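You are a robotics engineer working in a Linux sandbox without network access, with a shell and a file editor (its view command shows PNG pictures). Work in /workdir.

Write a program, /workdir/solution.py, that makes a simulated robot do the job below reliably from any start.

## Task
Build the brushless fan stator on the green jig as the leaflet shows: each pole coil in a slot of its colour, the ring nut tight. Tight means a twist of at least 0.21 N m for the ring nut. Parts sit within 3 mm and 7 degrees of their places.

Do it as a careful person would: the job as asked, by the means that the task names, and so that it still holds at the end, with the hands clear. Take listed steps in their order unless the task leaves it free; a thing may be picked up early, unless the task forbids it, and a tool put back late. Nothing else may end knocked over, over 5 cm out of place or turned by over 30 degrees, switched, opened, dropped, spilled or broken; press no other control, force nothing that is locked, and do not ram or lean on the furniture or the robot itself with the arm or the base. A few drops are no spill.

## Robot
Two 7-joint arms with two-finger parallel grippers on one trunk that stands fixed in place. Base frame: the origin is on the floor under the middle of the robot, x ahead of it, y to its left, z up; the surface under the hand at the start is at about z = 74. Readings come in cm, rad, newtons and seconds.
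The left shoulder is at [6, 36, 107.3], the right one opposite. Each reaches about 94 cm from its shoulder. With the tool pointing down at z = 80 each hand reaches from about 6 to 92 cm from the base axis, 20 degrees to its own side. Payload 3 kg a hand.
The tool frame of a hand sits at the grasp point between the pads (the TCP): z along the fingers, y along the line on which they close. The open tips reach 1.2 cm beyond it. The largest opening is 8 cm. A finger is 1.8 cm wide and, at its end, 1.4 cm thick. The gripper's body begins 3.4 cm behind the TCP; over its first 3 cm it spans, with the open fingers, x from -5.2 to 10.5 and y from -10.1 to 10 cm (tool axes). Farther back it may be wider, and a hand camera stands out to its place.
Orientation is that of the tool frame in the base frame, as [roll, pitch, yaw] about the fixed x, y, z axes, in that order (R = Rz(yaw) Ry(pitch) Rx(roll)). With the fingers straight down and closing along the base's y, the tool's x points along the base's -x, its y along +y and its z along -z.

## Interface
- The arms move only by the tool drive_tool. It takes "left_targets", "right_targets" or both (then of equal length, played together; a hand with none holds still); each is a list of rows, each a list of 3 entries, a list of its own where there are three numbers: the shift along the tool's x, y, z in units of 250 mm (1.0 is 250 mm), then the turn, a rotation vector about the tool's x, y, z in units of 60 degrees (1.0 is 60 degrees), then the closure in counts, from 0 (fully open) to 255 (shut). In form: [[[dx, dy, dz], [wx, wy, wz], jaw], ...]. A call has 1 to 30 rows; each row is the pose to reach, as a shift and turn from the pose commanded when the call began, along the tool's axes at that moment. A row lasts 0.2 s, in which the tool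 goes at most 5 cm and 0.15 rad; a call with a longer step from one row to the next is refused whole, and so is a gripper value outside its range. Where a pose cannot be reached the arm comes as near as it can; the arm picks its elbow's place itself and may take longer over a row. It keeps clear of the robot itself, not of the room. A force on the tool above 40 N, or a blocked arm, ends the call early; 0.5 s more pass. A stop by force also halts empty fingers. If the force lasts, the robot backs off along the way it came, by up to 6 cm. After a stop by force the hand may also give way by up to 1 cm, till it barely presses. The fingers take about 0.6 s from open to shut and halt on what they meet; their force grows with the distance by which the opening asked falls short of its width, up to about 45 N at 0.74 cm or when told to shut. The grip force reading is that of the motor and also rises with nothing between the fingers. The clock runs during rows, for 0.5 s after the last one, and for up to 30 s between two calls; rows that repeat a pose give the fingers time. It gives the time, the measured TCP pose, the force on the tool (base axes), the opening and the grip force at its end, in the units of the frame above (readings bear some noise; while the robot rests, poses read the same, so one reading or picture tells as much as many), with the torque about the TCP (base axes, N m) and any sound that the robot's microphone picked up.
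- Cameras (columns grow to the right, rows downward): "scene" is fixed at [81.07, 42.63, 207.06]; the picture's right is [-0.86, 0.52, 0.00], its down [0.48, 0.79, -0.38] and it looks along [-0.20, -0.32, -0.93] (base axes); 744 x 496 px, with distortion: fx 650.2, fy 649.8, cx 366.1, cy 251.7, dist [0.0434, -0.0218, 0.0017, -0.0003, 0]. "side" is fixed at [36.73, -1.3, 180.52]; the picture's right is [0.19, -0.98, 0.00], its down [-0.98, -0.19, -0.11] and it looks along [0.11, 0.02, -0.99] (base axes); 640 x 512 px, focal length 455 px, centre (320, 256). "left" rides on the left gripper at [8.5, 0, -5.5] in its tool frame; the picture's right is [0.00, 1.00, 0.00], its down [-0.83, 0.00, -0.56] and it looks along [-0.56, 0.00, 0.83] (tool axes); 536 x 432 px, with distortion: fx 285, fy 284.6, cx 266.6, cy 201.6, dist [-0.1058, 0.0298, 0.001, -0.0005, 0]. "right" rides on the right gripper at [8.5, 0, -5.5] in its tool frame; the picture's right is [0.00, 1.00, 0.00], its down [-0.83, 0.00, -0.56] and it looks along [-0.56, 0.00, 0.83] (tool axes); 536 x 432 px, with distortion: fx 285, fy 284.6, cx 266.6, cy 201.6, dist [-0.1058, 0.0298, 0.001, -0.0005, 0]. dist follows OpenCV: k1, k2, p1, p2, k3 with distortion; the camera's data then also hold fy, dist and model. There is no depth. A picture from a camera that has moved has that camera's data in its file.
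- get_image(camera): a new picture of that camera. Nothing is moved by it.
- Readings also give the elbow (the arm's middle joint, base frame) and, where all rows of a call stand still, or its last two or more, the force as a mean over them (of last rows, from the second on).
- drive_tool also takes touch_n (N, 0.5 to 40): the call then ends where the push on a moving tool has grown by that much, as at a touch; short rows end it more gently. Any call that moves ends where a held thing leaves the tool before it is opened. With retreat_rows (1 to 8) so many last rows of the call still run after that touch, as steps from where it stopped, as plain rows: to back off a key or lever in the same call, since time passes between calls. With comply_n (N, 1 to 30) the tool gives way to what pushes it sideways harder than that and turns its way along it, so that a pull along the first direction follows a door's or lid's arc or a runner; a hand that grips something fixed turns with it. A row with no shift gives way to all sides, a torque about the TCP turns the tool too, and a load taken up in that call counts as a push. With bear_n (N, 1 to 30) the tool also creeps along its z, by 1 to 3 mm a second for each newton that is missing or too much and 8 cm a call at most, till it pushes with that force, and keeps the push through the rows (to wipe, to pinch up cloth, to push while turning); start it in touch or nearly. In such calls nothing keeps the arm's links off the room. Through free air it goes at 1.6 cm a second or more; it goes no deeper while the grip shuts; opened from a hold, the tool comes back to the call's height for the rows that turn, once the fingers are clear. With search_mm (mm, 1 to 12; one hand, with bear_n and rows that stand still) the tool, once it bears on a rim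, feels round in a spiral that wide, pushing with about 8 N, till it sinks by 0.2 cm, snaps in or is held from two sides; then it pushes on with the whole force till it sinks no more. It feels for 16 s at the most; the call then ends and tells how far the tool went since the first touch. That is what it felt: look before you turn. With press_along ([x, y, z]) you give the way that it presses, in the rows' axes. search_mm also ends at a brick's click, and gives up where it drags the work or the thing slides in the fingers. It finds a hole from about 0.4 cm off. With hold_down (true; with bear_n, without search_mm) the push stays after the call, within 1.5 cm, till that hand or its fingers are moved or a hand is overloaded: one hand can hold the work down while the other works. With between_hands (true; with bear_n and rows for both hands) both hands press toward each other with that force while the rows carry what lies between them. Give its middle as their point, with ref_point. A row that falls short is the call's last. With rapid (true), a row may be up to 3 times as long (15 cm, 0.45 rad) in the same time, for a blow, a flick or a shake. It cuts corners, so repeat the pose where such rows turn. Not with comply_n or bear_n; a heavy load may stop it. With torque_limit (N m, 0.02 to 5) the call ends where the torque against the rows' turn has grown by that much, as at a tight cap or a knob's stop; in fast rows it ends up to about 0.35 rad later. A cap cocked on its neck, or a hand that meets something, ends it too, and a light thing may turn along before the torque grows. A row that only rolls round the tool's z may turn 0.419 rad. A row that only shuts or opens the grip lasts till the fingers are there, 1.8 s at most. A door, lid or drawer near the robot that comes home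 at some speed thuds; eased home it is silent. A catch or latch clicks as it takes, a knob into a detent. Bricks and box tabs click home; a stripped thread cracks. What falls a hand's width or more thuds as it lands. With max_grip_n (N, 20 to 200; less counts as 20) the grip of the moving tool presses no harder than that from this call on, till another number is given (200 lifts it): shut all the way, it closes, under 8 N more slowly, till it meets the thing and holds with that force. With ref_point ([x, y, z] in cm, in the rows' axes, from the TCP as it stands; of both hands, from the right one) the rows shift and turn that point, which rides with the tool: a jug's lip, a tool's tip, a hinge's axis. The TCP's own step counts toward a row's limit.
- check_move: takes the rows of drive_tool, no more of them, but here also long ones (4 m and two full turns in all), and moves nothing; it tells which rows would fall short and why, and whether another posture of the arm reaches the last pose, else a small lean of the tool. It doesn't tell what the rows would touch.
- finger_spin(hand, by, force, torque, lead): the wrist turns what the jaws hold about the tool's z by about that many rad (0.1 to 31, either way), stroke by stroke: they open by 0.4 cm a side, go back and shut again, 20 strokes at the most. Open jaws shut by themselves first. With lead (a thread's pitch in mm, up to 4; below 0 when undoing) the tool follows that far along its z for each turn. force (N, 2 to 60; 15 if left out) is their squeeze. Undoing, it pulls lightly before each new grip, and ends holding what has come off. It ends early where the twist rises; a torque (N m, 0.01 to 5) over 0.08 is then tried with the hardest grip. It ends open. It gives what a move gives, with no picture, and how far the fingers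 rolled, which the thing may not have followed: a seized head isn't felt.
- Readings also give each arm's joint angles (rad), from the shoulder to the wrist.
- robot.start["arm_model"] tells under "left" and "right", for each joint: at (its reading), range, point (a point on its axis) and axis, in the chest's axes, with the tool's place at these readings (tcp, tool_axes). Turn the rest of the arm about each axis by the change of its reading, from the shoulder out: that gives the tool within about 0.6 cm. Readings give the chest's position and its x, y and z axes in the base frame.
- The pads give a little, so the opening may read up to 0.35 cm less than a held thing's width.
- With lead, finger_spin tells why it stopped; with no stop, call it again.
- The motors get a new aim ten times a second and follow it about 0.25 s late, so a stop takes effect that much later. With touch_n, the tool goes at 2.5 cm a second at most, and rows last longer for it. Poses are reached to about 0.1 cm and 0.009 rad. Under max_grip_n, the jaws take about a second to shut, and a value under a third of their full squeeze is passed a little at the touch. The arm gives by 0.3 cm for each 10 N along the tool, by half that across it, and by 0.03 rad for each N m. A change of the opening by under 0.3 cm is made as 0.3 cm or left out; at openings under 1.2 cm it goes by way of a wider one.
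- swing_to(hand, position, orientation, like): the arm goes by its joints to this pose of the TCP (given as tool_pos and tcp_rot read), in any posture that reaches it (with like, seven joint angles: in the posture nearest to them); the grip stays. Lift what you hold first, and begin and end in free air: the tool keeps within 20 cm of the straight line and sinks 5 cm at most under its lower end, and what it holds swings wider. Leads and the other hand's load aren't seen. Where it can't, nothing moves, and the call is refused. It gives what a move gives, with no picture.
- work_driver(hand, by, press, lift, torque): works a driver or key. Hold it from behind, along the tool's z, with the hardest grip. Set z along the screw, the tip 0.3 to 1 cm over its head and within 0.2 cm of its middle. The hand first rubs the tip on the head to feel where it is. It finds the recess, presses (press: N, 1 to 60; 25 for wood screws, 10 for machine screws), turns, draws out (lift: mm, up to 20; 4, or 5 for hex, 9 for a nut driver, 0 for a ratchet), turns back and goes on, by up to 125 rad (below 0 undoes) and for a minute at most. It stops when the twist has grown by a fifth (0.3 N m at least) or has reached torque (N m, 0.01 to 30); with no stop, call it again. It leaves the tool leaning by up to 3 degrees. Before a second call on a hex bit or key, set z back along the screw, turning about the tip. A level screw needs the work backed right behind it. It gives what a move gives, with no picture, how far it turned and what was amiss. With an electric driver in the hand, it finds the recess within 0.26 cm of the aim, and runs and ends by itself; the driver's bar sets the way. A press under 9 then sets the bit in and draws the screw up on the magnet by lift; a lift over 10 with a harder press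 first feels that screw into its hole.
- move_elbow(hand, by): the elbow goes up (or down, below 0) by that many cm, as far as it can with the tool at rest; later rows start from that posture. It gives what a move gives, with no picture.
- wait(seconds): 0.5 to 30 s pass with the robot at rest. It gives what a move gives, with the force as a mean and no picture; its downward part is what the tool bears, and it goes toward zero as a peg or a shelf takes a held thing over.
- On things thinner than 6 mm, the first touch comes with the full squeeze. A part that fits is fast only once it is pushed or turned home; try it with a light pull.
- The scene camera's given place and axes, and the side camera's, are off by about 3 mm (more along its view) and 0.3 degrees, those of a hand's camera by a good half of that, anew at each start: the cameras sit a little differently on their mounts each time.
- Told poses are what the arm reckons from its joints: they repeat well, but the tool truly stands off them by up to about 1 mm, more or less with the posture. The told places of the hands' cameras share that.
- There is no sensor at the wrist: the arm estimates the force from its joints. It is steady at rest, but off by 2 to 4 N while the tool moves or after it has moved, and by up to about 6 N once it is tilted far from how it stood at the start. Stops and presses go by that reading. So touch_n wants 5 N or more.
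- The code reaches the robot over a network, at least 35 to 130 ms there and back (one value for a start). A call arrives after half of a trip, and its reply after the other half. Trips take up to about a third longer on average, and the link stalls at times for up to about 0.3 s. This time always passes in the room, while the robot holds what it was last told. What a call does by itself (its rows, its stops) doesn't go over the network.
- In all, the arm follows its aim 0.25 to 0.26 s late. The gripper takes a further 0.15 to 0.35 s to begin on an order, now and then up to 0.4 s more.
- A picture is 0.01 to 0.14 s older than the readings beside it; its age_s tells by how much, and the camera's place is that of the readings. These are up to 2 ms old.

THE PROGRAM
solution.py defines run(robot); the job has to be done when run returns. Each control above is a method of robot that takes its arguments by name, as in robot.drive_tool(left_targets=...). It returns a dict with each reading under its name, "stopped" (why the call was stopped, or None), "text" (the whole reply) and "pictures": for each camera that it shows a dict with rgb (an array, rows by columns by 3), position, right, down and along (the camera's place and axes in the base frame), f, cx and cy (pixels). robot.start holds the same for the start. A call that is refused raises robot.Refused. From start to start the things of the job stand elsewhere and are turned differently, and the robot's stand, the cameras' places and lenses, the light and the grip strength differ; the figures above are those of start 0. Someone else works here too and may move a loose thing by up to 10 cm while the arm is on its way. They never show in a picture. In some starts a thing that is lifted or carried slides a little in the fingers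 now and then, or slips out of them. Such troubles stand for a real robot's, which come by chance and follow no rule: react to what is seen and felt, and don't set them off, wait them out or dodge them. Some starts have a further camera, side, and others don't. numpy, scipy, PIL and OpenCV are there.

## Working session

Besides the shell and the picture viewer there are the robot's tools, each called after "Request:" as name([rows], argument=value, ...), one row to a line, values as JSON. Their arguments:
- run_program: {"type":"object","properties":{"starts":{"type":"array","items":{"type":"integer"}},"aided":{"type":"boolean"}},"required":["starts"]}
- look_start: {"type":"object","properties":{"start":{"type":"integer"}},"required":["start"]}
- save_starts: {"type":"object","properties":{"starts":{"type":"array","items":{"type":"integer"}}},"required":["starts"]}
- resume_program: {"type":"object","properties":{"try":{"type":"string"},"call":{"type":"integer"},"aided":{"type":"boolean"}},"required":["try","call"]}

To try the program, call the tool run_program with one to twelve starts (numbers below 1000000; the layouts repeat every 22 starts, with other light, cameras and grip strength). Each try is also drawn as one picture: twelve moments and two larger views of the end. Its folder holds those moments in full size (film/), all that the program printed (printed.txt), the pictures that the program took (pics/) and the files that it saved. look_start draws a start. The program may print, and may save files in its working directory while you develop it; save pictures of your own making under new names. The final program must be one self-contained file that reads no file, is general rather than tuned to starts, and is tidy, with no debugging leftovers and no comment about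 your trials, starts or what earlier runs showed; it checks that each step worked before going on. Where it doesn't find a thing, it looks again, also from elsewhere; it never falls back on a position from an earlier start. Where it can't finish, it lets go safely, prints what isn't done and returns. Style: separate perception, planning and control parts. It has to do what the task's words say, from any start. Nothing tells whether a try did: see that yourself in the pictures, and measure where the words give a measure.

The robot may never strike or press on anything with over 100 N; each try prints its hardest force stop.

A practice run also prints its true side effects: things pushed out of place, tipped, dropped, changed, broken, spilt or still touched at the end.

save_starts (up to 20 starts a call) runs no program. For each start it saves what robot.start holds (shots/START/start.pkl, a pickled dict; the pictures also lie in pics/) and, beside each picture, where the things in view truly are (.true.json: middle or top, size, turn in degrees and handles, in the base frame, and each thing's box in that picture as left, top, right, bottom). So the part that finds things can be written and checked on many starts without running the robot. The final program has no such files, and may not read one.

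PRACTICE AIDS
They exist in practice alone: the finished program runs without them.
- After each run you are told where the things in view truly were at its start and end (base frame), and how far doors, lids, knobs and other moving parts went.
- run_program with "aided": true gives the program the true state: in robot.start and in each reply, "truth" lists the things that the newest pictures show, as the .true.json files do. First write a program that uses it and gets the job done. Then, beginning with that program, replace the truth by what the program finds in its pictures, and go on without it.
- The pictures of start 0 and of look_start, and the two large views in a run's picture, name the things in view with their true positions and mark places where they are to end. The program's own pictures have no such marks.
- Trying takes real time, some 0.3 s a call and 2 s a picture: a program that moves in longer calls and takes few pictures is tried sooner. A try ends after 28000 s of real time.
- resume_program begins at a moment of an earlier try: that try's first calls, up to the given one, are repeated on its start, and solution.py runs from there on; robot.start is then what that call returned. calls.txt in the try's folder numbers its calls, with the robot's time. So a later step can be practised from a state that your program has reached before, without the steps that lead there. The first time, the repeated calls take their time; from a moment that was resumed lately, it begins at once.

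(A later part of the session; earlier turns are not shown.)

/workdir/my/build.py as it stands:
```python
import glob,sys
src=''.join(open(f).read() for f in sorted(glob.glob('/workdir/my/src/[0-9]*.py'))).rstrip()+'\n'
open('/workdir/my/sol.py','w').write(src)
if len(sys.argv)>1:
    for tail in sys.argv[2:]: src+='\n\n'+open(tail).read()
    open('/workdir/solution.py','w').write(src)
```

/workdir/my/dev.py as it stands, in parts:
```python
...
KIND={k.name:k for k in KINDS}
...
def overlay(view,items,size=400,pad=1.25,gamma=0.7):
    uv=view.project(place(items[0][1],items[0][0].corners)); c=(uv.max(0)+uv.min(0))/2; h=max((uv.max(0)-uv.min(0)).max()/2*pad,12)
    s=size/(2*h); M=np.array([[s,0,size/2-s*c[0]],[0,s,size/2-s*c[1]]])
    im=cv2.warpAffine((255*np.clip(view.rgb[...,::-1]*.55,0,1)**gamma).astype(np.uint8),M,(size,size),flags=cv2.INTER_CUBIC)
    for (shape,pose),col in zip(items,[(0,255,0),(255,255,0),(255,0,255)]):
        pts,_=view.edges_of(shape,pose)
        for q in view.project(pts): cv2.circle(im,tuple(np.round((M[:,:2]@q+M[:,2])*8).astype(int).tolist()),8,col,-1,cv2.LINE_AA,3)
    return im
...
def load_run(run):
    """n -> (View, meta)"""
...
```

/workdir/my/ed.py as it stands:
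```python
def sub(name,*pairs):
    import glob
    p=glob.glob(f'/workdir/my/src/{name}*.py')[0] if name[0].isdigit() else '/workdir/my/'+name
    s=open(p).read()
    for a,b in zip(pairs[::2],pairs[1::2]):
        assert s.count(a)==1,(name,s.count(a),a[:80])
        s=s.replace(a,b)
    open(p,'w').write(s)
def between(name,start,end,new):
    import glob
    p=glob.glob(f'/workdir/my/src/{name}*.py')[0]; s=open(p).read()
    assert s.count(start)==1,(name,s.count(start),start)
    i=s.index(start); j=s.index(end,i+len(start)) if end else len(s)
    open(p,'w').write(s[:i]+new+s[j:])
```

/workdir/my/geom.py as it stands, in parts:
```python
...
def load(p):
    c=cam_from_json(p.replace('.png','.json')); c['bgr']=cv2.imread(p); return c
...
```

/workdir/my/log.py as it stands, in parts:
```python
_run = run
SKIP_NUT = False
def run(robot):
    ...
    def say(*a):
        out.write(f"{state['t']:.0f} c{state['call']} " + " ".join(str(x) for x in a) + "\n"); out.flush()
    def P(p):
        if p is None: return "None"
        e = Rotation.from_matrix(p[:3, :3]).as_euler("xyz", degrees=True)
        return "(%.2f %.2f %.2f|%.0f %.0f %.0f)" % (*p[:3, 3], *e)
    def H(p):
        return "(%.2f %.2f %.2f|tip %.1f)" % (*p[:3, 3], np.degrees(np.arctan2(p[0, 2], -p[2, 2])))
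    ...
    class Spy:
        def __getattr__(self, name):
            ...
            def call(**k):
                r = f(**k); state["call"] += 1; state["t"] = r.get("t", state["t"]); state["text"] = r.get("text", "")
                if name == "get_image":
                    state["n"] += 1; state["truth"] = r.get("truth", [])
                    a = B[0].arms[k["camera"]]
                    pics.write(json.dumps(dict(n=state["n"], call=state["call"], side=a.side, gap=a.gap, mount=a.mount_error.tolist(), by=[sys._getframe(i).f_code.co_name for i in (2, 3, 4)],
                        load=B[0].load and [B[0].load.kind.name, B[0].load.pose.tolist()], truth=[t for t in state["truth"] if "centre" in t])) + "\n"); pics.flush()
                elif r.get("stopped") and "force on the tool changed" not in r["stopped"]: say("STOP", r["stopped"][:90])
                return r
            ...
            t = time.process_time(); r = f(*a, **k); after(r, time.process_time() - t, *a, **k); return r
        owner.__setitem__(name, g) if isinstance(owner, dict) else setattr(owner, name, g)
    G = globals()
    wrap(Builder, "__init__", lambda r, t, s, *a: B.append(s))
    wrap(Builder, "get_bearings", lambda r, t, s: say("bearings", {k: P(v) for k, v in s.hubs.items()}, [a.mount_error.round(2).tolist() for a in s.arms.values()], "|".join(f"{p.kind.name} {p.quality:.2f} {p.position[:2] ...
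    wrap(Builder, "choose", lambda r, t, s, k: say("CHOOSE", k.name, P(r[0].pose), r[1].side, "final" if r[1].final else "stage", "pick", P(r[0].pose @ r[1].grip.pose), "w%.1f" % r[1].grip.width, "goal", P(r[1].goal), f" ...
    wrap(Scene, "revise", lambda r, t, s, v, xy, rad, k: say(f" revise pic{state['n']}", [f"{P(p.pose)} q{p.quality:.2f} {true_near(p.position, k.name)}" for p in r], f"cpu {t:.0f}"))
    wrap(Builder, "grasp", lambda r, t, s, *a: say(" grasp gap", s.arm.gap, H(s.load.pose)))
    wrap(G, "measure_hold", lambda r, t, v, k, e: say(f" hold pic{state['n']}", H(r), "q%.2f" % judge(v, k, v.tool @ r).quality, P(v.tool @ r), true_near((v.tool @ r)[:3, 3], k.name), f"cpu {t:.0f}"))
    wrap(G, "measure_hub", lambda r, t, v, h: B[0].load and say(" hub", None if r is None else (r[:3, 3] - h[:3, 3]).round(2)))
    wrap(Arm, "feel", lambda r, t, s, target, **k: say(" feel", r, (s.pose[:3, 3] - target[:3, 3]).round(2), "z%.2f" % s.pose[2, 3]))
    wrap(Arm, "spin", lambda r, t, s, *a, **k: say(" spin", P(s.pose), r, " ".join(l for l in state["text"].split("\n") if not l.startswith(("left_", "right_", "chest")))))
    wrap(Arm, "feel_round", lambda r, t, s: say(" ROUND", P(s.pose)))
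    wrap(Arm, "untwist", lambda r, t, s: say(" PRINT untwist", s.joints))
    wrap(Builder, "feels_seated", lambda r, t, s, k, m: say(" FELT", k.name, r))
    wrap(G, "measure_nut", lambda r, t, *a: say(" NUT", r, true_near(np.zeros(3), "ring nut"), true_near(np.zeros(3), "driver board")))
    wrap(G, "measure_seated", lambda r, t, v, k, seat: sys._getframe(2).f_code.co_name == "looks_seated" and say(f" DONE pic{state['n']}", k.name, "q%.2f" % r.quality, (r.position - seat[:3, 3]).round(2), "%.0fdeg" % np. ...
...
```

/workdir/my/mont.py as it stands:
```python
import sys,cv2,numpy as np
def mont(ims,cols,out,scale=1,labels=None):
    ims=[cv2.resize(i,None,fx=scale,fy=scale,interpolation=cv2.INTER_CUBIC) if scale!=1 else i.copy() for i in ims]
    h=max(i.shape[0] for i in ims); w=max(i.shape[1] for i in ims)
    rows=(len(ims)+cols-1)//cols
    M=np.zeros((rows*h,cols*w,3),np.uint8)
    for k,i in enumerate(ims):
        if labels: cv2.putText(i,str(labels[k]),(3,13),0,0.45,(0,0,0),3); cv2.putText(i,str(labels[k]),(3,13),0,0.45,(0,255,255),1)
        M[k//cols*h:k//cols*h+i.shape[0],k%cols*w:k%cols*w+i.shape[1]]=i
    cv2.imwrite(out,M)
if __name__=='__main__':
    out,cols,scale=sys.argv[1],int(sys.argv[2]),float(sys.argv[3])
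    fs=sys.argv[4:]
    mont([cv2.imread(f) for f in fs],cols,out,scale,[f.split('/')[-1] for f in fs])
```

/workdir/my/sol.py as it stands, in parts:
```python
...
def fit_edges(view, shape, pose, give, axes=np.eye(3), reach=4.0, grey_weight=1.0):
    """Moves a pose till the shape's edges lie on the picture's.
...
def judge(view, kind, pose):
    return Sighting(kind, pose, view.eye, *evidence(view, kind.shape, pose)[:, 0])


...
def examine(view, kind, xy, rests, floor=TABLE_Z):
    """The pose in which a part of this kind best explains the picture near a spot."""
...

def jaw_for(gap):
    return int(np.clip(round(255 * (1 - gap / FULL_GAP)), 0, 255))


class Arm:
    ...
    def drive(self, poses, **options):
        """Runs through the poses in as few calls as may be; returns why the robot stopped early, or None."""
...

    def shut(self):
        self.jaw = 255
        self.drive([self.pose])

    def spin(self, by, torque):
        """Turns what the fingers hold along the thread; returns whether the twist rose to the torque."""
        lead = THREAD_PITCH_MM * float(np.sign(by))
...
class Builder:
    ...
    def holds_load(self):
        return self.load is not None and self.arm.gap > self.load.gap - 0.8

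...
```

View /workdir/my/a.png

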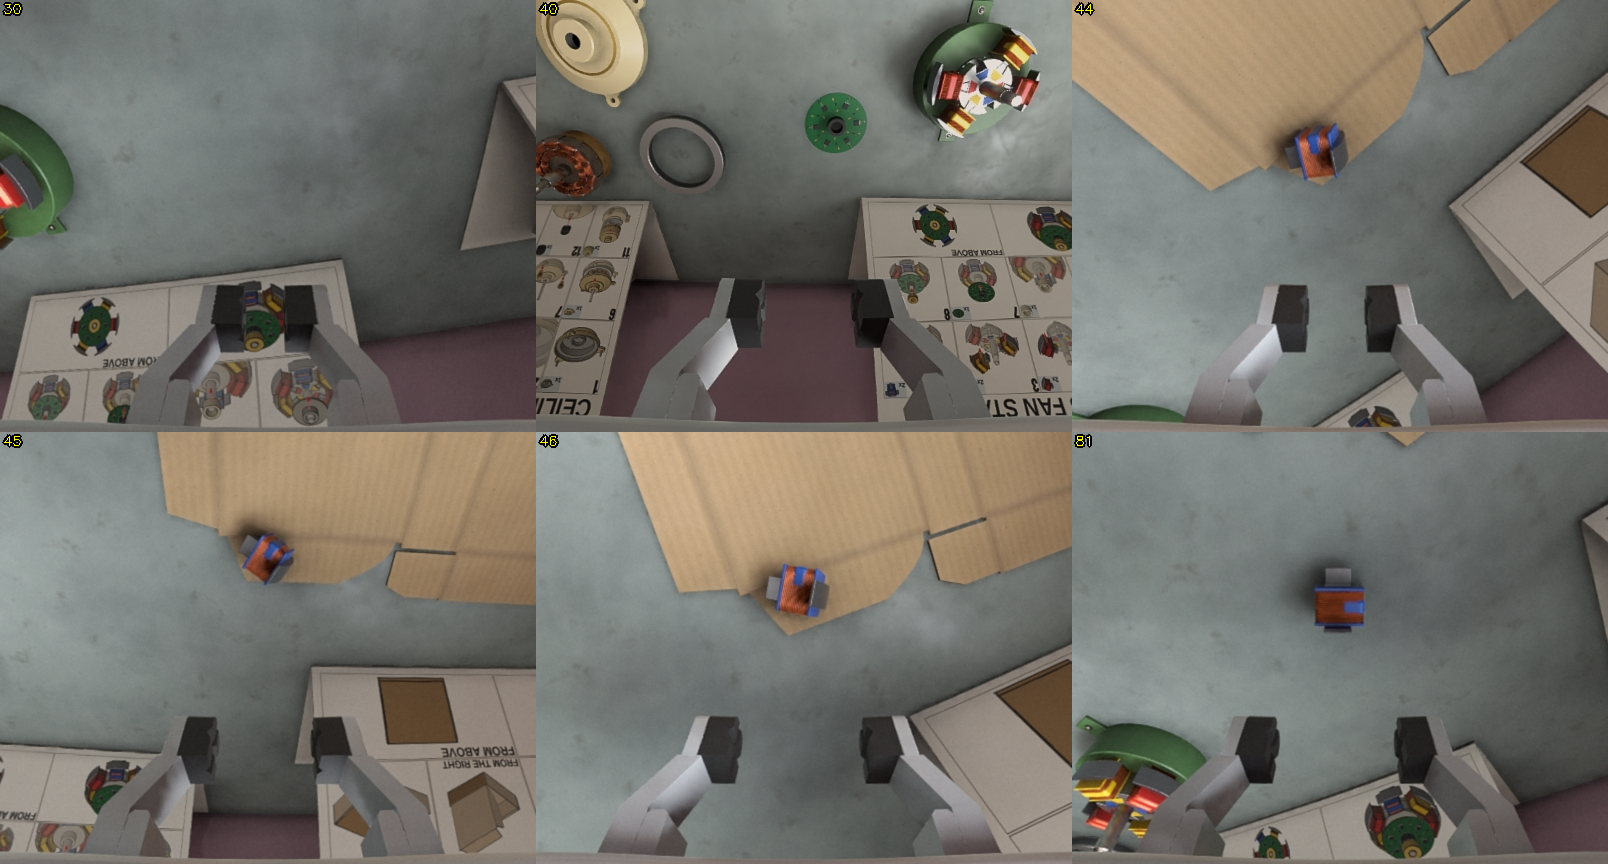

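```bash
cd /workdir/runs; for f in */log.txt; do grep -n "PRINT Setback.*left the tool\|PRINT Setback.*slipped" $f | cut -d: -f1 | while read n; do echo "== $f"; head -$n $f | grep "CHOOSE" | tail -1 | cut -c1-200;  head -$n $f | tail -3 | cut -c1-130; tail -n +$((n+1)) $f | grep -v "revise pic[0-9]* \[\]" | head -2 | cut -c1-200; done; done
```

```text
== 009_start0/log.txt
311 c145 CHOOSE blue coil (66.15 30.01 75.50|0 0 119) left final pick (65.97 30.32 76.64|180 -7 -61) w2.7 goal (62.28 0.95 78.90|0 0 -150) cpu 0
326 c151  grasp gap 2.65 (0.23 0.02 1.18|tip 7.1)
328 c152 STOP stopped in row 5 (left hand): the held thing left the tool; the commanded pose is now the 
328 c152 PRINT Setback with the blue coil: stopped in row 5 (left hand): the held thing left the tool; the commanded pose is now t
335 c156  revise pic33 ['(66.25 29.65 75.50|0 0 122) q0.77 TRUE [66.2, 29.7, 75.5] y123.0 t0'] cpu 2
335 c156 CHOOSE blue coil (66.25 29.65 75.50|0 0 122) left final pick (66.06 29.95 76.75|180 -10 -58) w2.7 goal (62.28 0.95 78.90|0 0 -150) cpu 0
== 010_start3/log.txt
286 c155 CHOOSE driver board (74.23 -24.75 74.70|-0 -0 -0) right final pick (74.23 -24.75 75.70|-180 -0 -135) w2.2 goal (65.73 -1.89 82.90|0 0 30) cpu 0
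295 c161  grasp gap 2.21 (0.01 0.00 1.02|tip 0.0)
297 c162 STOP stopped in row 9 (right hand): the held thing left the tool; the commanded pose is now the
297 c162 PRINT Setback with the driver board: stopped in row 9 (right hand): the held thing left the tool; the commanded pose is n
302 c166  revise pic36 ['(72.86 -20.97 74.70|-0 -0 3) q0.83 TRUE [72.8, -21.1, 74.7] y123.0 t0'] cpu 0
302 c166 CHOOSE driver board (72.86 -20.97 74.70|-0 -0 3) right final pick (72.86 -20.97 75.70|-180 0 -132) w2.2 goal (65.73 -1.89 82.90|0 0 30) cpu 0
== 011_start7/log.txt
394 c191 CHOOSE driver board (51.27 -43.12 74.70|-0 0 39) right final pick (51.27 -43.12 75.70|-180 -0 -141) w2.2 goal (75.56 -17.07 82.90|0 0 30) cpu 0
403 c197  grasp gap 2.3 (0.04 0.00 0.96|tip 0.0)
405 c198 STOP stopped in row 5 (right hand): the held thing left the tool; the commanded pose is now the
405 c198 PRINT Setback with the driver board: stopped in row 5 (right hand): the held thing left the tool; the commanded pose is n
410 c202  revise pic39 ['(51.45 -43.12 74.70|-0 -0 47) q0.80 TRUE [51.6, -43.1, 74.7] y108.0 t0'] cpu 0
410 c202 CHOOSE driver board (51.45 -43.12 74.70|-0 -0 47) right final pick (51.45 -43.12 75.70|-180 0 -148) w2.2 goal (75.56 -17.07 82.90|0 0 90) cpu 0
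== 013_start5/log.txt
177 c74 CHOOSE yellow coil (70.78 20.96 75.49|0 0 -19) left final pick (71.11 20.85 76.39|180 -0 161) w2.7 goal (72.22 -0.00 78.90|0 0 150) cpu 0
188 c80  grasp gap 2.69 (0.42 0.00 0.83|tip 0.0)
191 c81 STOP stopped in row 11 (left hand): the held thing left the tool; the commanded pose is now the
191 c81 PRINT Setback with the yellow coil: stopped in row 11 (left hand): the held thing left the tool; the commanded pose is now
197 c85  revise pic20 ['(84.57 23.99 75.49|-0 0 32) q0.79 TRUE [84.6, 24.1, 75.5] y33.0 t0', '(71.06 15.85 75.49|-0 -0 -68) q0.74 TRUE [71.1, 15.9, 75.5] y-68.0 t0'] cpu 3
197 c85 CHOOSE yellow coil (84.57 23.99 75.49|-0 0 32) left final pick (84.81 24.15 76.53|-180 4 -148) w2.7 goal (72.22 -0.00 78.90|0 0 150) cpu 0
== 013_start5/log.txt
233 c104 CHOOSE yellow coil (71.06 15.85 75.49|-0 -0 -68) left stage pick (71.06 15.85 76.04|-180 0 112) w2.7 goal (68.00 18.00 75.49|0 0 30) cpu 4
250 c110  grasp gap 2.69 (0.04 0.00 0.61|tip 0.0)
252 c111 STOP stopped in row 6 (left hand): the held thing left the tool; the commanded pose is now the 
252 c111 PRINT Setback with the yellow coil: stopped in row 6 (left hand): the held thing left the tool; the commanded pose is now
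256 c115  revise pic25 ['(70.56 16.54 75.49|-0 0 -55) q0.76 TRUE [70.6, 16.5, 75.5] y-55.0 t0'] cpu 2
256 c115 CHOOSE yellow coil (70.56 16.54 75.49|-0 0 -55) left stage pick (70.56 16.54 76.04|-180 0 125) w2.7 goal (68.00 18.00 75.49|0 0 30) cpu 4
== 013_start5/log.txt
349 c161 CHOOSE blue coil (54.97 15.21 75.49|-0 0 138) right final pick (54.82 15.34 76.74|-180 10 -42) w2.7 goal (79.18 -0.01 78.90|0 0 30) cpu 0
360 c167  grasp gap 2.67 (0.50 0.00 1.19|tip -10.0)
363 c168 STOP stopped in row 12 (right hand): the held thing left the tool; the commanded pose is now th
363 c168 PRINT Setback with the blue coil: stopped in row 12 (right hand): the held thing left the tool; the commanded pose is now
386 c184  revise pic40 ['(74.05 -23.91 75.49|-0 -0 113) q0.65 TRUE [74.0, -23.9, 75.5] y112.0 t0'] cpu 2
386 c184 CHOOSE blue coil (74.05 -23.91 75.49|-0 -0 113) right final pick (73.96 -23.71 76.74|-180 10 -67) w2.7 goal (79.18 -0.01 78.90|0 0 30) cpu 0
== 013_start9/log.txt
260 c117 CHOOSE blue coil (47.54 -7.68 75.49|-0 0 -63) left final pick (47.70 -7.99 76.39|-180 -0 117) w2.7 goal (62.12 -14.05 78.90|0 0 -150) cpu 1
277 c124  grasp gap 2.66 (0.31 0.00 0.94|tip 0.0)
279 c125 STOP stopped in row 7 (left hand): the held thing left the tool; the commanded pose is now the 
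279 c125 PRINT Setback with the blue coil: stopped in row 7 (left hand): the held thing left the tool; the commanded pose is now t
285 c129  revise pic27 ['(50.41 -8.53 75.49|0 0 -81) q0.72 TRUE [50.5, -8.6, 75.5] y-82.0 t0'] cpu 2
285 c129 CHOOSE blue coil (50.41 -8.53 75.49|0 0 -81) left final pick (50.44 -8.74 76.74|180 10 99) w2.7 goal (62.12 -14.05 78.90|0 0 -150) cpu 1
== 017_start10/log.txt
313 c141 CHOOSE blue coil (73.64 26.06 75.49|-0 -0 -170) left final pick (73.44 26.02 76.74|-180 10 10) w2.7 goal (79.18 0.01 78.90|0 0 30) cpu 0
324 c147  grasp gap 2.66 (0.39 0.00 1.19|tip -10.0)
325 c148 STOP stopped in row 5 (left hand): the held thing left the tool; the commanded pose is now the 
325 c148 PRINT Setback with the blue coil: stopped in row 5 (left hand): the held thing left the tool; the commanded pose is now t
333 c152  revise pic29 ['(75.39 22.07 75.49|0 -0 -163) q0.71 TRUE [75.3, 22.1, 75.5] y-164.0 t0'] cpu 2
333 c152 CHOOSE blue coil (75.39 22.07 75.49|0 -0 -163) left final pick (75.19 22.01 76.74|180 10 17) w2.7 goal (79.18 0.01 78.90|0 0 30) cpu 0
== 017_start15/log.txt
59 c23 CHOOSE red coil (46.35 12.62 75.49|-0 0 -15) right final pick (46.69 12.53 76.39|-180 -0 165) w2.7 goal (65.73 2.05 78.90|0 0 90) cpu 0
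77 c30  grasp gap 2.69 (0.36 0.00 0.93|tip 0.0)
79 c31 STOP stopped in row 5 (right hand): the held thing left the tool; the commanded pose is now the
79 c31 PRINT Setback with the red coil: stopped in row 5 (right hand): the held thing left the tool; the commanded pose is now the
84 c35  revise pic12 ['(47.75 16.69 75.49|180 0 -81) q0.76 TRUE [47.7, 16.6, 75.5] y-81.0 t180'] cpu 4
84 c35 CHOOSE red coil (43.40 3.08 75.49|0 -0 -42) left final pick (43.66 2.85 76.39|180 0 138) w2.7 goal (65.72 -5.99 78.90|0 0 -90) cpu 2
== 017_start15/log.txt
328 c139 CHOOSE blue coil (68.88 26.57 75.49|0 0 -122) left final pick (68.70 26.27 76.39|180 -0 58) w2.7 goal (62.24 -3.97 78.90|0 0 -150) cpu 0
339 c145  grasp gap 2.69 (0.38 0.00 0.93|tip 0.0)
341 c146 STOP stopped in row 7 (left hand): the held thing left the tool; the commanded pose is now the 
341 c146 PRINT Setback with the blue coil: stopped in row 7 (left hand): the held thing left the tool; the commanded pose is now t
364 c160  revise pic35 ['(51.06 2.85 75.49|-0 -0 101) q0.68 TRUE [51.0, 2.9, 75.5] y101.0 t0'] cpu 2
384 c171  revise pic40 ['(54.76 37.84 75.53|-90 -22 60) q0.75 TRUE [54.6, 37.7, 75.9] y60.0 t90', '(50.95 2.88 75.49|0 -0 101) q0.57 TRUE [51.0, 2.9, 75.5] y101.0 t0'] cpu 3
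```

```bash
cd /workdir/my; cat > e.py <<'E'
from ed import *
sub('70','''    def shut(self):
        self.jaw = 255
        self.drive([self.pose])
''','''    def shut(self):
        """Shuts the fingers on what is between them, then eases them to a squeeze that suits a small part."""
        self.jaw = 255
        self.drive([self.pose])
        self.jaw = jaw_for(self.gap - SQUEEZE)
''','''def jaw_for(gap):''','''SQUEEZE = 0.45          # by how much the opening asked for falls short of a held part's width


def jaw_for(gap):''')
sub('80','self.arm.gap > self.load.gap - 0.8','self.arm.gap > self.load.gap - 0.7 * SQUEEZE')
sub('log.py','SKIP_NUT = False','SKIP_NUT = True')
sub('log.py','''say("STOP", r["stopped"][:90])''','''say("STOP", r["stopped"][:70], P(B[0].arm.pose), [r.get(B[0].arm.side + k) for k in ("_tool_pos", "_finger_gap", "_finger_force")])''')
sub('log.py','''lambda r, t, v, k, e: say(f" hold pic{state['n']}", H(r),''','''lambda r, t, v, k, e: say(f" hold pic{state['n']}", H(r), "gap", B[0].arm.gap,''')
E
python3 e.py; python3 build.py run log.py
```

```text
(no output)
```

Request:
run_program(starts=[15,5], aided=true)

```text
start 15: the program ran to its end; ended at 3365 s after 1265 calls; force stops 0; side effects: none; picture: runs/018_start15/film.png
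truly, at the start (base frame, cm): red pole coil middle [43.4, 3.0, 75.5], turned -43.0 degrees; yellow pole coil middle [69.4, 9.6, 75.5], turned -62.0 degrees; blue pole coil middle [68.6, 26.7, 75.5], turned -123.0 degrees; red pole coil middle [46.2, 12.7, 75.5], turned -15.0 degrees; yellow pole coil middle [59.6, 7.2, 75.5], turned 111.0 degrees; blue pole coil middle [51.0, 2.9, 75.5], turned 101.0 degrees; clamp disc middle [44.6, -6.7, 74.7], turned 39.0 degrees; nylon spacer middle [47.1, -21.4, 74.6], turned 147.0 degrees; driver board middle [72.2, -17.9, 74.7], turned -23.0 degrees; ring nut middle [52.7, -26.4, 74.7], turned -27.0 degrees; spares box lid flap middle [44.7, 31.9, 74.1], turned to 0.0 degrees (shut 90.0, open 0.0); stator hub middle [65.7, -2.0, 80.0], turned -90.0 degrees; spares box left lid wing middle [55.3, 41.2, 74.1], turned to 0.0 degrees (shut 90.0, open 0.0); spares box lid middle [44.7, 41.5, 74.1], turned to 0.0 degrees (shut 90.0, open 0.0); spares box right lid wing middle [34.2, 41.2, 74.1], turned to 0.0 degrees (shut 90.0, open 0.0); spares box left back ear middle [56.3, 51.6, 74.1], turned to 0.0 degrees (shut 90.0, open 0.0)
truly, at the end (base frame, cm): red pole coil middle [65.7, -6.0, 78.9], turned -90.0 degrees; yellow pole coil middle [62.3, 22.7, 76.1], turned 32.0 degrees; blue pole coil middle [68.6, 26.7, 75.5], turned -123.0 degrees; red pole coil middle [65.8, 2.1, 78.9], turned 89.0 degrees; yellow pole coil middle [62.2, 0.0, 78.9], turned 150.0 degrees; blue pole coil middle [51.0, 2.9, 75.5], turned 101.0 degrees; clamp disc middle [44.6, -6.7, 74.7], turned 39.0 degrees; nylon spacer middle [47.1, -21.4, 74.6], turned 147.0 degrees; driver board middle [72.2, -17.9, 74.7], turned -23.0 degrees; ring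 nut middle [52.7, -26.4, 74.7], turned -27.0 degrees; leaflet middle [76.6, 64.0, 87.3], turned -90.0 degrees; wound fan stator middle [76.7, -55.5, 82.5], turned -90.0 degrees; top cover middle [61.9, -47.5, 76.0], turned -90.0 degrees; wooden stator ring middle [76.7, -55.5, 75.0], turned -90.0 degrees; spares box left back ear middle [56.3, 51.6, 74.1], turned to 0.0 degrees (shut 90.0, open 0.0); bottom cover middle [64.1, -68.0, 77.1], turned -90.0 degrees
truly, parts that move: spares box lid flap turns from 90 (shut) to 0 (open) degrees: 0 at the start, 0 to 0 on the way, 0 at the end; spares box left lid wing turns from 90 (shut) to 0 (open) degrees: 0 at the start, 0 to 0 on the way, 0 at the end; spares box lid turns from 90 (shut) to 0 (open) degrees: 0 at the start, 0 to 0 on the way, 0 at the end; spares box right lid wing turns from 90 (shut) to 0 (open) degrees: 0 at the start, 0 to 0 on the way, 0 at the end; spares box left back ear turns from 90 (shut) to 0 (open) degrees: 0 at the start, 0 to 0 on the way, 0 at the end; spares box left side turns from 90 (shut) to 0 (open) degrees: 0 at the start, 0 to 0 on the way, 0 at the end; spares box back wall turns from 90 (shut) to 0 (open) degrees: -0 at the start, -0 to -0 on the way, -0 at the end; spares box left front ear turns from 90 (shut) to 0 (open) degrees: -0 at the start, -0 to -0 on the way, -0 at the end
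Setback with the yellow coil: stopped in row 6 (left hand): the held thing left the tool; the commanded pose is now the measured one
Setback with the yellow coil: the fingers didn't get hold of it
Stopped: the yellow coil couldn't be fitted. Not done: fit the yellow coil, fit the blue coil, fit the blue coil, fit the clamp disc, fit the nylon spacer, fit the driver board, fit the ring nut, tighten the ring nut.

start 5: the program ran to its end; ended at 181 s after 67 calls; force stops 0; side effects: none; picture: runs/018_start5/film.png
truly, at the start (base frame, cm): red pole coil middle [68.4, -12.5, 75.5], turned -77.0 degrees; yellow pole coil middle [70.8, 21.2, 75.5], turned -19.0 degrees; blue pole coil middle [54.9, 15.3, 75.5], turned 140.0 degrees; red pole coil middle [85.5, 0.7, 75.5], turned -159.0 degrees; yellow pole coil middle [84.6, 24.1, 75.5], turned 33.0 degrees; blue pole coil middle [60.7, 6.2, 75.5], turned 141.0 degrees; clamp disc middle [52.7, -22.5, 74.7], turned -131.0 degrees; nylon spacer middle [71.8, 8.1, 74.6], turned -110.0 degrees; driver board middle [80.4, -23.7, 74.7], turned 80.0 degrees; ring nut middle [70.3, -28.4, 74.7], turned -175.0 degrees; spares box lid flap middle [54.7, 31.9, 74.1], turned to 0.0 degrees (shut 90.0, open 0.0); stator hub middle [75.7, -2.0, 80.0], turned -90.0 degrees
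truly, at the end (base frame, cm): red pole coil middle [75.7, 2.0, 78.9], turned 90.0 degrees; yellow pole coil middle [70.8, 21.2, 75.5], turned -19.0 degrees; blue pole coil middle [54.9, 15.3, 75.5], turned 140.0 degrees; red pole coil middle [91.6, -3.9, 75.5], turned -81.0 degrees; yellow pole coil middle [84.6, 24.1, 75.5], turned 33.0 degrees; blue pole coil middle [60.7, 6.2, 75.5], turned 141.0 degrees; clamp disc middle [52.7, -22.5, 74.7], turned -131.0 degrees; nylon spacer middle [71.8, 8.1, 74.6], turned -110.0 degrees; driver board middle [80.4, -23.7, 74.7], turned 80.0 degrees; ring nut middle [70.3, -28.4, 74.7], turned -175.0 degrees; top cover middle [71.9, -47.5, 76.0], turned -90.0 degrees; spares box left back ear middle [66.3, 51.6, 74.1], turned to 0.0 degrees (shut 90.0, open 0.0); leaflet middle [86.6, 64.0, 87.3], turned -90.0 degrees; spares box left side middle [66.3, 62.2, 74.1], turned to 0.0 degrees (shut 90.0, open 0.0); spares box left lid wing middle [65.3, 41.2, 74.1], turned to 0.0 degrees (shut 90.0, open 0.0); spares box back wall middle [54.7, 51.6, 74.1], turned to -0.0 degrees (shut 90.0, open 0.0)
truly, parts that move: spares box lid flap turns from 90 (shut) to 0 (open) degrees: 0 at the start, 0 to 0 on the way, 0 at the end; spares box right lid wing turns from 90 (shut) to 0 (open) degrees: 0 at the start, 0 to 0 on the way, 0 at the end; spares box left lid wing turns from 90 (shut) to 0 (open) degrees: 0 at the start, 0 to 0 on the way, 0 at the end; spares box lid turns from 90 (shut) to 0 (open) degrees: 0 at the start, 0 to 0 on the way, 0 at the end; spares box left back ear turns from 90 (shut) to 0 (open) degrees: 0 at the start, 0 to 0 on the way, 0 at the end; spares box left side turns from 90 (shut) to 0 (open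) degrees: 0 at the start, 0 to 0 on the way, 0 at the end; spares box back wall turns from 90 (shut) to 0 (open) degrees: -0 at the start, -0 to -0 on the way, -0 at the end
Setback with the red coil: the fingers didn't get hold of it
Setback with the red coil: the fingers didn't get hold of it
Stopped: no red coil was found that the hand can take. Not done: fit the red coil, fit the yellow coil, fit the yellow coil, fit the blue coil, fit the blue coil, fit the clamp disc, fit the nylon spacer, fit the driver board, fit the ring nut, tighten the ring nut.
```

```bash
cd /workdir/runs; cut -c1-210 018_start5/log.txt; echo; cut -c1-210 018_start15/log.txt | grep -v " hub \| feel " | head -90
```

```text
65 c23 bearings {'left': '(75.69 -2.01 79.60|0 0 90)', 'right': '(75.72 -2.07 79.60|0 0 90)'} [[0.09, 0.22, -0.22], [0.0, 0.06, -0.03]] driver board 0.81 [ 80. -24.]|red coil 0.72 [ 68. -13.]|yellow coil 0.77 [
65 c23 CHOOSE red coil (68.28 -12.56 75.49|-0 -0 -73) right final pick (68.37 -12.84 76.53|-180 4 107) w2.7 goal (75.70 2.01 78.90|0 0 90) cpu 5
80 c27  revise pic11 ['(68.40 -12.55 75.49|0 -0 -77) q0.71 TRUE [68.4, -12.5, 75.5] y-77.0 t0'] cpu 2
85 c29  feel False [0.04 0.04 0.02] z76.55
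86 c30  grasp gap 2.67 (0.35 0.00 1.04|tip -4.0)
94 c33  hold pic12 (0.41 0.00 1.01|tip -3.4) gap 2.69 q0.75 (75.73 1.90 84.15|0 -1 90) TRUE [75.7, 2.0, 84.1] y90.0 t0 cpu 0
94 c33  hub [-0.    0.05 -0.05]
103 c38  feel True [0.05 0.06 0.4 ] z79.94
104 c39  feel False [-0.11  0.12 -0.01] z79.98
108 c42  DONE pic13 red coil q0.77 [-0.03  0.04 -0.07] 0deg TRUE [75.7, 2.0, 78.9] y90.0 t0
108 c42 CHOOSE red coil (85.48 0.54 75.49|0 -0 -158) left stage pick (85.11 0.57 77.23|167 -23 -5) w3.7 goal (62.00 -10.00 75.49|0 0 -90) cpu 5
127 c47  revise pic14 ['(85.50 0.68 75.49|0 -0 -159) q0.83 TRUE [85.5, 0.7, 75.5] y-159.0 t0'] cpu 1
132 c49  feel False [-0.04 -0.12 -0.1 ] z77.13
134 c50 PRINT Setback with the red coil: the fingers didn't get hold of it
144 c55  revise pic15 ['(89.45 -5.95 75.49|-0 -0 -157) q0.72 TRUE [89.6, -6.0, 75.5] y-156.0 t0'] cpu 1
144 c55 CHOOSE red coil (89.45 -5.95 75.49|-0 -0 -157) right stage pick (87.89 -6.72 76.64|173 32 -164) w4.6 goal (62.00 -10.00 75.49|0 0 -90) cpu 6
160 c59  revise pic16 ['(89.60 -6.05 75.49|0 0 -156) q0.58 TRUE [89.6, -6.0, 75.5] y-156.0 t0'] cpu 1
165 c61  feel False [ 0.01 -0.01  0.  ] z76.64
167 c62 PRINT Setback with the red coil: the fingers didn't get hold of it
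172 c66  revise pic17 ['(91.60 -3.89 75.49|-0 0 -79) q0.64 TRUE [91.6, -3.9, 75.5] y-81.0 t0'] cpu 1
172 c66 PRINT Stopped: no red coil was found that the hand can take. Not done: fit the red coil, fit the yellow coil, fit the yellow coil, fit the blue coil, fit the blue coil, fit the clamp disc, fit the nylon
181 c67 END

58 c23 bearings {'left': '(65.72 -1.98 79.60|0 0 90)', 'right': '(65.73 -2.01 79.60|0 0 90)'} [[0.19, 0.09, 0.05], [-0.1, -0.21, 0.06]] driver board 0.86 [ 72. -18.]|red coil 0.84 [46. 13.]|red coil 0.83 [44.  
58 c23 CHOOSE red coil (46.35 12.62 75.49|-0 0 -15) right final pick (46.69 12.53 76.39|-180 -0 165) w2.7 goal (65.72 2.04 78.90|0 0 90) cpu 0
67 c27  revise pic11 ['(43.41 3.05 75.49|0 -0 -42) q0.80 TRUE [43.4, 3.0, 75.5] y-43.0 t0', '(46.18 12.70 75.49|-0 0 -15) q0.84 TRUE [46.2, 12.7, 75.5] y-15.0 t0'] cpu 4
76 c30  grasp gap 2.69 (0.36 0.00 0.93|tip 0.0)
81 c32  hold pic12 (0.45 -0.01 0.93|tip 0.7) gap 2.69 q0.80 (65.81 1.86 84.12|-0 -0 90) TRUE [65.8, 1.9, 84.1] y90.0 t0 cpu 0
96 c42  DONE pic13 red coil q0.81 [ 0.07 -0.02 -0.04] 1deg TRUE [65.8, 2.0, 78.9] y90.0 t0
96 c42 CHOOSE red coil (43.41 3.05 75.49|0 -0 -42) left final pick (43.67 2.82 76.39|180 0 138) w2.7 goal (65.71 -6.00 78.90|0 0 -90) cpu 0
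107 c46  revise pic14 ['(43.45 3.08 75.49|-0 -0 -43) q0.80 TRUE [43.4, 3.0, 75.5] y-43.0 t0'] cpu 3
114 c49  grasp gap 2.69 (0.39 0.00 0.92|tip 0.0)
119 c51  hold pic15 (0.38 0.01 0.99|tip 0.0) gap 2.69 q0.79 (65.74 -6.04 84.10|0 -0 -90) TRUE [65.7, -6.0, 84.1] y-90.0 t0 cpu 0
133 c60  DONE pic16 red coil q0.74 [0.   0.06 0.02] 0deg TRUE [65.7, -6.0, 78.9] y-90.0 t0
133 c60 CHOOSE yellow coil (69.60 9.56 75.49|0 0 -62) left final pick (69.74 9.30 76.53|180 4 118) w2.7 goal (69.20 -3.99 78.90|0 0 -30) cpu 0
137 c63  revise pic17 ['(69.39 9.66 75.49|-0 -0 -62) q0.77 TRUE [69.4, 9.6, 75.5] y-62.0 t0', '(59.62 7.16 75.49|0 -0 111) q0.69 TRUE [59.6, 7.2, 75.5] y111.0 t0'] cpu 3
144 c66  grasp gap 2.65 (0.38 0.00 1.04|tip -4.0)
146 c67 STOP stopped in row 6 (left hand): the held thing left the tool; the comman (69.51 9.38 76.55|180 4 117) [[69.5, 9.1, 88.36], 1.44, 2.9]
146 c67 PRINT Setback with the yellow coil: stopped in row 6 (left hand): the held thing left the tool; the commanded pose is now the measured one
151 c71  revise pic18 ['(59.67 7.17 75.49|0 0 112) q0.74 TRUE [59.6, 7.2, 75.5] y111.0 t0'] cpu 1
153 c73  revise pic19 ['(59.66 7.16 75.49|0 0 111) q0.72 TRUE [59.6, 7.2, 75.5] y111.0 t0'] cpu 2
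159 c75  revise pic20 ['(59.64 7.17 75.49|0 0 111) q0.78 TRUE [59.6, 7.2, 75.5] y111.0 t0', '(63.05 22.27 75.53|-90 -22 158) q0.47 TRUE [62.3, 22.7, 76.1] y32.0 t45'] cpu 3
166 c77  revise pic21 [] cpu 0
169 c79  revise pic22 ['(59.68 7.14 75.49|0 0 113) q0.66 TRUE [59.6, 7.2, 75.5] y111.0 t0'] cpu 3
174 c81  revise pic23 ['(59.62 7.14 75.49|0 -0 111) q0.78 TRUE [59.6, 7.2, 75.5] y111.0 t0'] cpu 2
178 c83  revise pic24 [] cpu 2
196 c92  revise pic28 ['(59.66 7.14 75.49|0 -0 111) q0.66 TRUE [59.6, 7.2, 75.5] y111.0 t0', '(62.55 22.72 75.49|0 0 51) q0.57 TRUE [62.3, 22.7, 76.1] y32.0 t45'] cpu 4
196 c92  revise pic28 ['(59.62 7.15 75.49|0 -0 111) q0.75 TRUE [59.6, 7.2, 75.5] y111.0 t0', '(62.77 22.48 75.49|-0 0 58) q0.47 TRUE [62.3, 22.7, 76.1] y32.0 t45'] cpu 6
196 c92  revise pic28 ['(59.65 6.91 75.49|0 -0 113) q0.70 TRUE [59.6, 7.2, 75.5] y111.0 t0'] cpu 6
196 c92  revise pic28 ['(59.81 7.03 75.49|0 -0 112) q0.76 TRUE [59.6, 7.2, 75.5] y111.0 t0'] cpu 3
196 c92 CHOOSE yellow coil (59.81 7.03 75.49|0 -0 112) right final pick (59.68 7.35 76.63|180 -7 -68) w2.7 goal (62.24 0.04 78.90|0 0 150) cpu 0
221 c95  revise pic29 ['(59.60 7.17 75.49|0 0 111) q0.76 TRUE [59.6, 7.2, 75.5] y111.0 t0'] cpu 2
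228 c98 PRINT Setback with the yellow coil: the fingers didn't get hold of it
234 c102  revise pic30 ['(68.20 11.92 75.49|0 -0 110) q0.76 TRUE [68.2, 12.0, 75.5] y110.0 t0', '(62.77 23.10 75.53|-90 -22 -153) q0.48 TRUE [62.3, 22.7, 76.1] y32.0 t45'] cpu 3
238 c104  revise pic31 ['(68.19 11.93 75.49|0 -0 110) q0.76 TRUE [68.2, 12.0, 75.5] y110.0 t0', '(62.78 23.15 75.53|-90 -22 -152) q0.50 TRUE [62.3, 22.7, 76.1] y32.0 t45'] cpu 3
245 c106  revise pic32 ['(68.22 11.93 75.49|-0 0 110) q0.76 TRUE [68.2, 12.0, 75.5] y110.0 t0', '(62.84 22.45 75.53|-90 -22 148) q0.46 TRUE [62.3, 22.7, 76.1] y32.0 t45'] cpu 4
253 c108  revise pic33 ['(68.31 11.92 75.49|-0 0 110) q0.77 TRUE [68.2, 12.0, 75.5] y110.0 t0'] cpu 1
257 c110  revise pic34 ['(68.22 11.93 75.49|0 -0 110) q0.73 TRUE [68.2, 12.0, 75.5] y110.0 t0', '(62.82 23.15 75.53|-90 -22 -155) q0.50 TRUE [62.3, 22.7, 76.1] y32.0 t45'] cpu 3
262 c112  revise pic35 ['(68.25 11.86 75.49|0 -0 109) q0.74 TRUE [68.2, 12.0, 75.5] y110.0 t0'] cpu 2
266 c114  revise pic36 [] cpu 1
282 c123  revise pic40 ['(68.26 11.61 75.49|0 -0 107) q0.71 TRUE [68.2, 12.0, 75.5] y110.0 t0'] cpu 6
282 c123  revise pic40 [] cpu 3
282 c123  revise pic40 ['(68.12 11.88 75.49|0 -0 110) q0.67 TRUE [68.2, 12.0, 75.5] y110.0 t0', '(62.71 22.67 75.49|0 0 62) q0.56 TRUE [62.3, 22.7, 76.1] y32.0 t45'] cpu 4
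282 c123  revise pic40 ['(68.26 11.96 75.49|-0 -0 111) q0.72 TRUE [68.2, 12.0, 75.5] y110.0 t0', '(62.73 22.49 75.49|-0 -0 59) q0.47 TRUE [62.3, 22.7, 76.1] y32.0 t45'] cpu 6
282 c123 CHOOSE yellow coil (62.73 22.49 75.49|-0 -0 59) left final pick (62.91 22.79 76.39|-180 0 -121) w2.7 goal (69.20 -3.99 78.90|0 0 -30) cpu 0
305 c126  revise pic41 ['(68.15 12.00 75.49|0 -0 109) q0.68 TRUE [68.2, 12.0, 75.5] y110.0 t0'] cpu 3
312 c128  revise pic42 ['(68.20 11.96 75.49|0 -0 109) q0.66 TRUE [68.2, 12.0, 75.5] y110.0 t0'] cpu 3
319 c130  revise pic43 ['(68.28 12.01 75.49|-0 0 109) q0.70 TRUE [68.2, 12.0, 75.5] y110.0 t0', '(62.32 22.99 75.49|0 0 39) q0.46 TRUE [62.3, 22.7, 76.1] y32.0 t45'] cpu 3
327 c132  revise pic44 [] cpu 0
330 c134  revise pic45 ['(68.21 11.92 75.49|0 -0 109) q0.76 TRUE [68.2, 12.0, 75.5] y110.0 t0'] cpu 3
335 c136  revise pic46 ['(68.20 11.89 75.49|0 -0 109) q0.77 TRUE [68.2, 12.0, 75.5] y110.0 t0'] cpu 2
339 c138  revise pic47 [] cpu 2
357 c147  revise pic51 ['(68.15 11.88 75.49|-0 -0 110) q0.67 TRUE [68.2, 12.0, 75.5] y110.0 t0', '(62.64 22.72 75.49|0 0 54) q0.57 TRUE [62.3, 22.7, 76.1] y32.0 t45'] cpu 4
357 c147  revise pic51 ['(68.27 11.94 75.49|-0 -0 110) q0.71 TRUE [68.2, 12.0, 75.5] y110.0 t0', '(62.74 22.48 75.49|-0 0 59) q0.48 TRUE [62.3, 22.7, 76.1] y32.0 t45'] cpu 6
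357 c147  revise pic51 ['(68.21 11.59 75.49|0 -0 107) q0.70 TRUE [68.2, 12.0, 75.5] y110.0 t0'] cpu 6
357 c147  revise pic51 ['(68.38 11.80 75.49|0 -0 109) q0.74 TRUE [68.2, 12.0, 75.5] y110.0 t0'] cpu 3
357 c147 CHOOSE yellow coil (68.38 11.80 75.49|0 -0 109) right final pick (68.26 12.13 76.39|180 0 -71) w2.7 goal (62.24 0.04 78.90|0 0 150) cpu 0
382 c150  revise pic52 ['(68.21 11.96 75.49|0 0 110) q0.80 TRUE [68.2, 12.0, 75.5] y110.0 t0'] cpu 3
390 c153  grasp gap 2.69 (0.38 0.00 0.88|tip 0.0)
392 c155  hold pic53 (0.41 -0.01 0.78|tip -0.0) gap 2.69 q0.76 (62.23 -0.03 84.21|0 0 150) TRUE [62.2, 0.0, 84.1] y149.0 t1 cpu 0
404 c162  DONE pic54 yellow coil q0.79 [-0.04 -0.01 -0.05] 1deg TRUE [62.2, 0.0, 78.9] y150.0 t0
408 c164  revise pic55 [] cpu 0
413 c166  revise pic56 ['(62.54 21.77 75.99|-34 90 -99) q0.49 TRUE [62.3, 22.7, 76.1] y32.0 t45'] cpu 2
419 c168  revise pic57 [] cpu 0
422 c170  revise pic58 ['(62.82 23.16 75.53|-90 -22 -155) q0.49 TRUE [62.3, 22.7, 76.1] y32.0 t45'] cpu 2
426 c172  revise pic59 [] cpu 1
429 c174  revise pic60 [] cpu 1
445 c183  revise pic64 [] cpu 5
445 c183  revise pic64 [] cpu 2
445 c183  revise pic64 ['(62.70 22.68 75.49|0 0 63) q0.56 TRUE [62.3, 22.7, 76.1] y32.0 t45'] cpu 2
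445 c183  revise pic64 ['(62.72 22.49 75.49|-0 -0 59) q0.49 TRUE [62.3, 22.7, 76.1] y32.0 t45'] cpu 4
445 c183 CHOOSE yellow coil (62.72 22.49 75.49|-0 -0 59) left final pick (62.90 22.79 76.39|-180 0 -121) w2.7 goal (69.20 -3.99 78.90|0 0 -30) cpu 20
462 c186  revise pic65 [] cpu 2
468 c188  revise pic66 ['(62.46 22.59 75.49|-0 0 33) q0.42 TRUE [62.3, 22.7, 76.1] y32.0 t45'] cpu 2
474 c190  revise pic67 ['(62.28 22.92 75.49|0 0 36) q0.49 TRUE [62.3, 22.7, 76.1] y32.0 t45'] cpu 2
480 c192  revise pic68 [] cpu 0
483 c194  revise pic69 [] cpu 2
487 c196  revise pic70 [] cpu 1
490 c198  revise pic71 [] cpu 2
507 c207  revise pic75 ['(62.71 22.68 75.49|0 0 64) q0.58 TRUE [62.3, 22.7, 76.1] y32.0 t45'] cpu 2
507 c207  revise pic75 ['(62.77 22.51 75.49|-0 0 59) q0.48 TRUE [62.3, 22.7, 76.1] y32.0 t45'] cpu 5
507 c207  revise pic75 [] cpu 5
507 c207  revise pic75 [] cpu 2
526 c209  revise pic76 ['(62.35 22.79 75.49|0 0 33) q0.51 TRUE [62.3, 22.7, 76.1] y32.0 t45'] cpu 2
532 c211  revise pic77 ['(61.93 22.55 75.99|101 90 -31) q0.51 TRUE [62.3, 22.7, 76.1] y32.0 t45'] cpu 2
539 c213  revise pic78 [] cpu 0
542 c215  revise pic79 ['(62.82 23.12 75.53|-90 -22 -155) q0.51 TRUE [62.3, 22.7, 76.1] y32.0 t45'] cpu 2
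546 c217  revise pic80 [] cpu 1
549 c219  revise pic81 [] cpu 1
564 c228  revise pic85 [] cpu 5
564 c228  revise pic85 [] cpu 2
564 c228  revise pic85 ['(62.66 22.68 75.49|0 0 63) q0.57 TRUE [62.3, 22.7, 76.1] y32.0 t45'] cpu 2
564 c228  revise pic85 ['(62.73 22.50 75.49|-0 -0 60) q0.48 TRUE [62.3, 22.7, 76.1] y32.0 t45'] cpu 5
```

```bash
cd /workdir/my; cat > t17.py <<'E'
from dev import *
V,M=load_run('018_start15')
K=KIND['yellow coil']
rests=[(0,0,-1),(0,0,1),(1,0,0),(-1,0,0),(-.38,.925,0),(-.38,-.925,0)]+[(0,a*.68,b*.73) for a in (1,-1) for b in (1,-1)]+[(.82,0,b*.57) for b in (1,-1)]+[(-.55,0,b*.83) for b in (1,-1)]
ims=[];lab=[]
print(len(K.shape.edge_points),len(K.shape.face_points))
for n in (20,30,34,41,56,65,66,76,77):
    v=V[n]; t=time.time()
    s=examine(v,K,np.array([62.3,22.7]),[np.array(r,float) for r in rests])
    p=fit_edges(v,K.shape,s.pose,(1,1,.1,.2,.2,.3),reach=2); s2=judge(v,K,p)
    print(n,s.position,-s.pose[2,:3],'q%.2f'%s.quality,s2.position,-s2.pose[2,:3],'q%.2f'%s2.quality,np.linalg.norm(v.eye-s.position).round(),'%.1fs'%(time.time()-t))
    ims.append(overlay(v,[(K.shape,s2.pose)],size=300,pad=1.5)); lab.append(n)
mont(ims,5,'a.png',1,lab)
E
python3 t17.py
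```

```text
810 952
20 [62.33  22.718 76.041] [ 0.821  0.    -0.571] q0.69 [62.322 22.658 76.055] [ 0.76   0.014 -0.649] q0.72 37.0 2.8s
30 [62.259 22.585 76.041] [ 0.821 -0.     0.571] q0.68 [62.342 22.643 76.06 ] [ 0.7   -0.006  0.714] q0.81 31.0 2.8s
34 [62.367 22.74  76.042] [ 0.821  0.    -0.571] q0.68 [62.344 22.679 76.046] [ 0.687 -0.007 -0.727] q0.78 34.0 2.8s
41 [62.027 22.539 76.041] [ 0.821  0.    -0.571] q0.64 [61.891 22.585 76.033] [ 0.879 -0.078 -0.471] q0.52 18.0 2.8s
56 [62.348 22.652 76.041] [ 0.821  0.    -0.571] q0.69 [62.407 22.588 76.042] [ 0.744  0.046 -0.667] q0.72 44.0 2.5s
65 [62.031 22.555 76.041] [ 0.821  0.    -0.571] q0.65 [61.903 22.603 76.035] [ 0.881 -0.08  -0.466] q0.53 18.0 2.8s
66 [62.287 22.663 76.041] [ 0.821 -0.    -0.571] q0.70 [62.282 22.673 76.064] [ 0.748  0.002 -0.664] q0.75 25.0 2.8s
76 [61.983 22.48  76.041] [ 0.821 -0.    -0.571] q0.72 [61.956 22.485 76.023] [ 0.865 -0.026 -0.501] q0.66 26.0 2.8s
77 [62.092 22.655 76.041] [ 0.821 -0.    -0.571] q0.71 [62.137 22.692 76.037] [ 0.772 -0.03  -0.635] q0.74 31.0 2.8s
```

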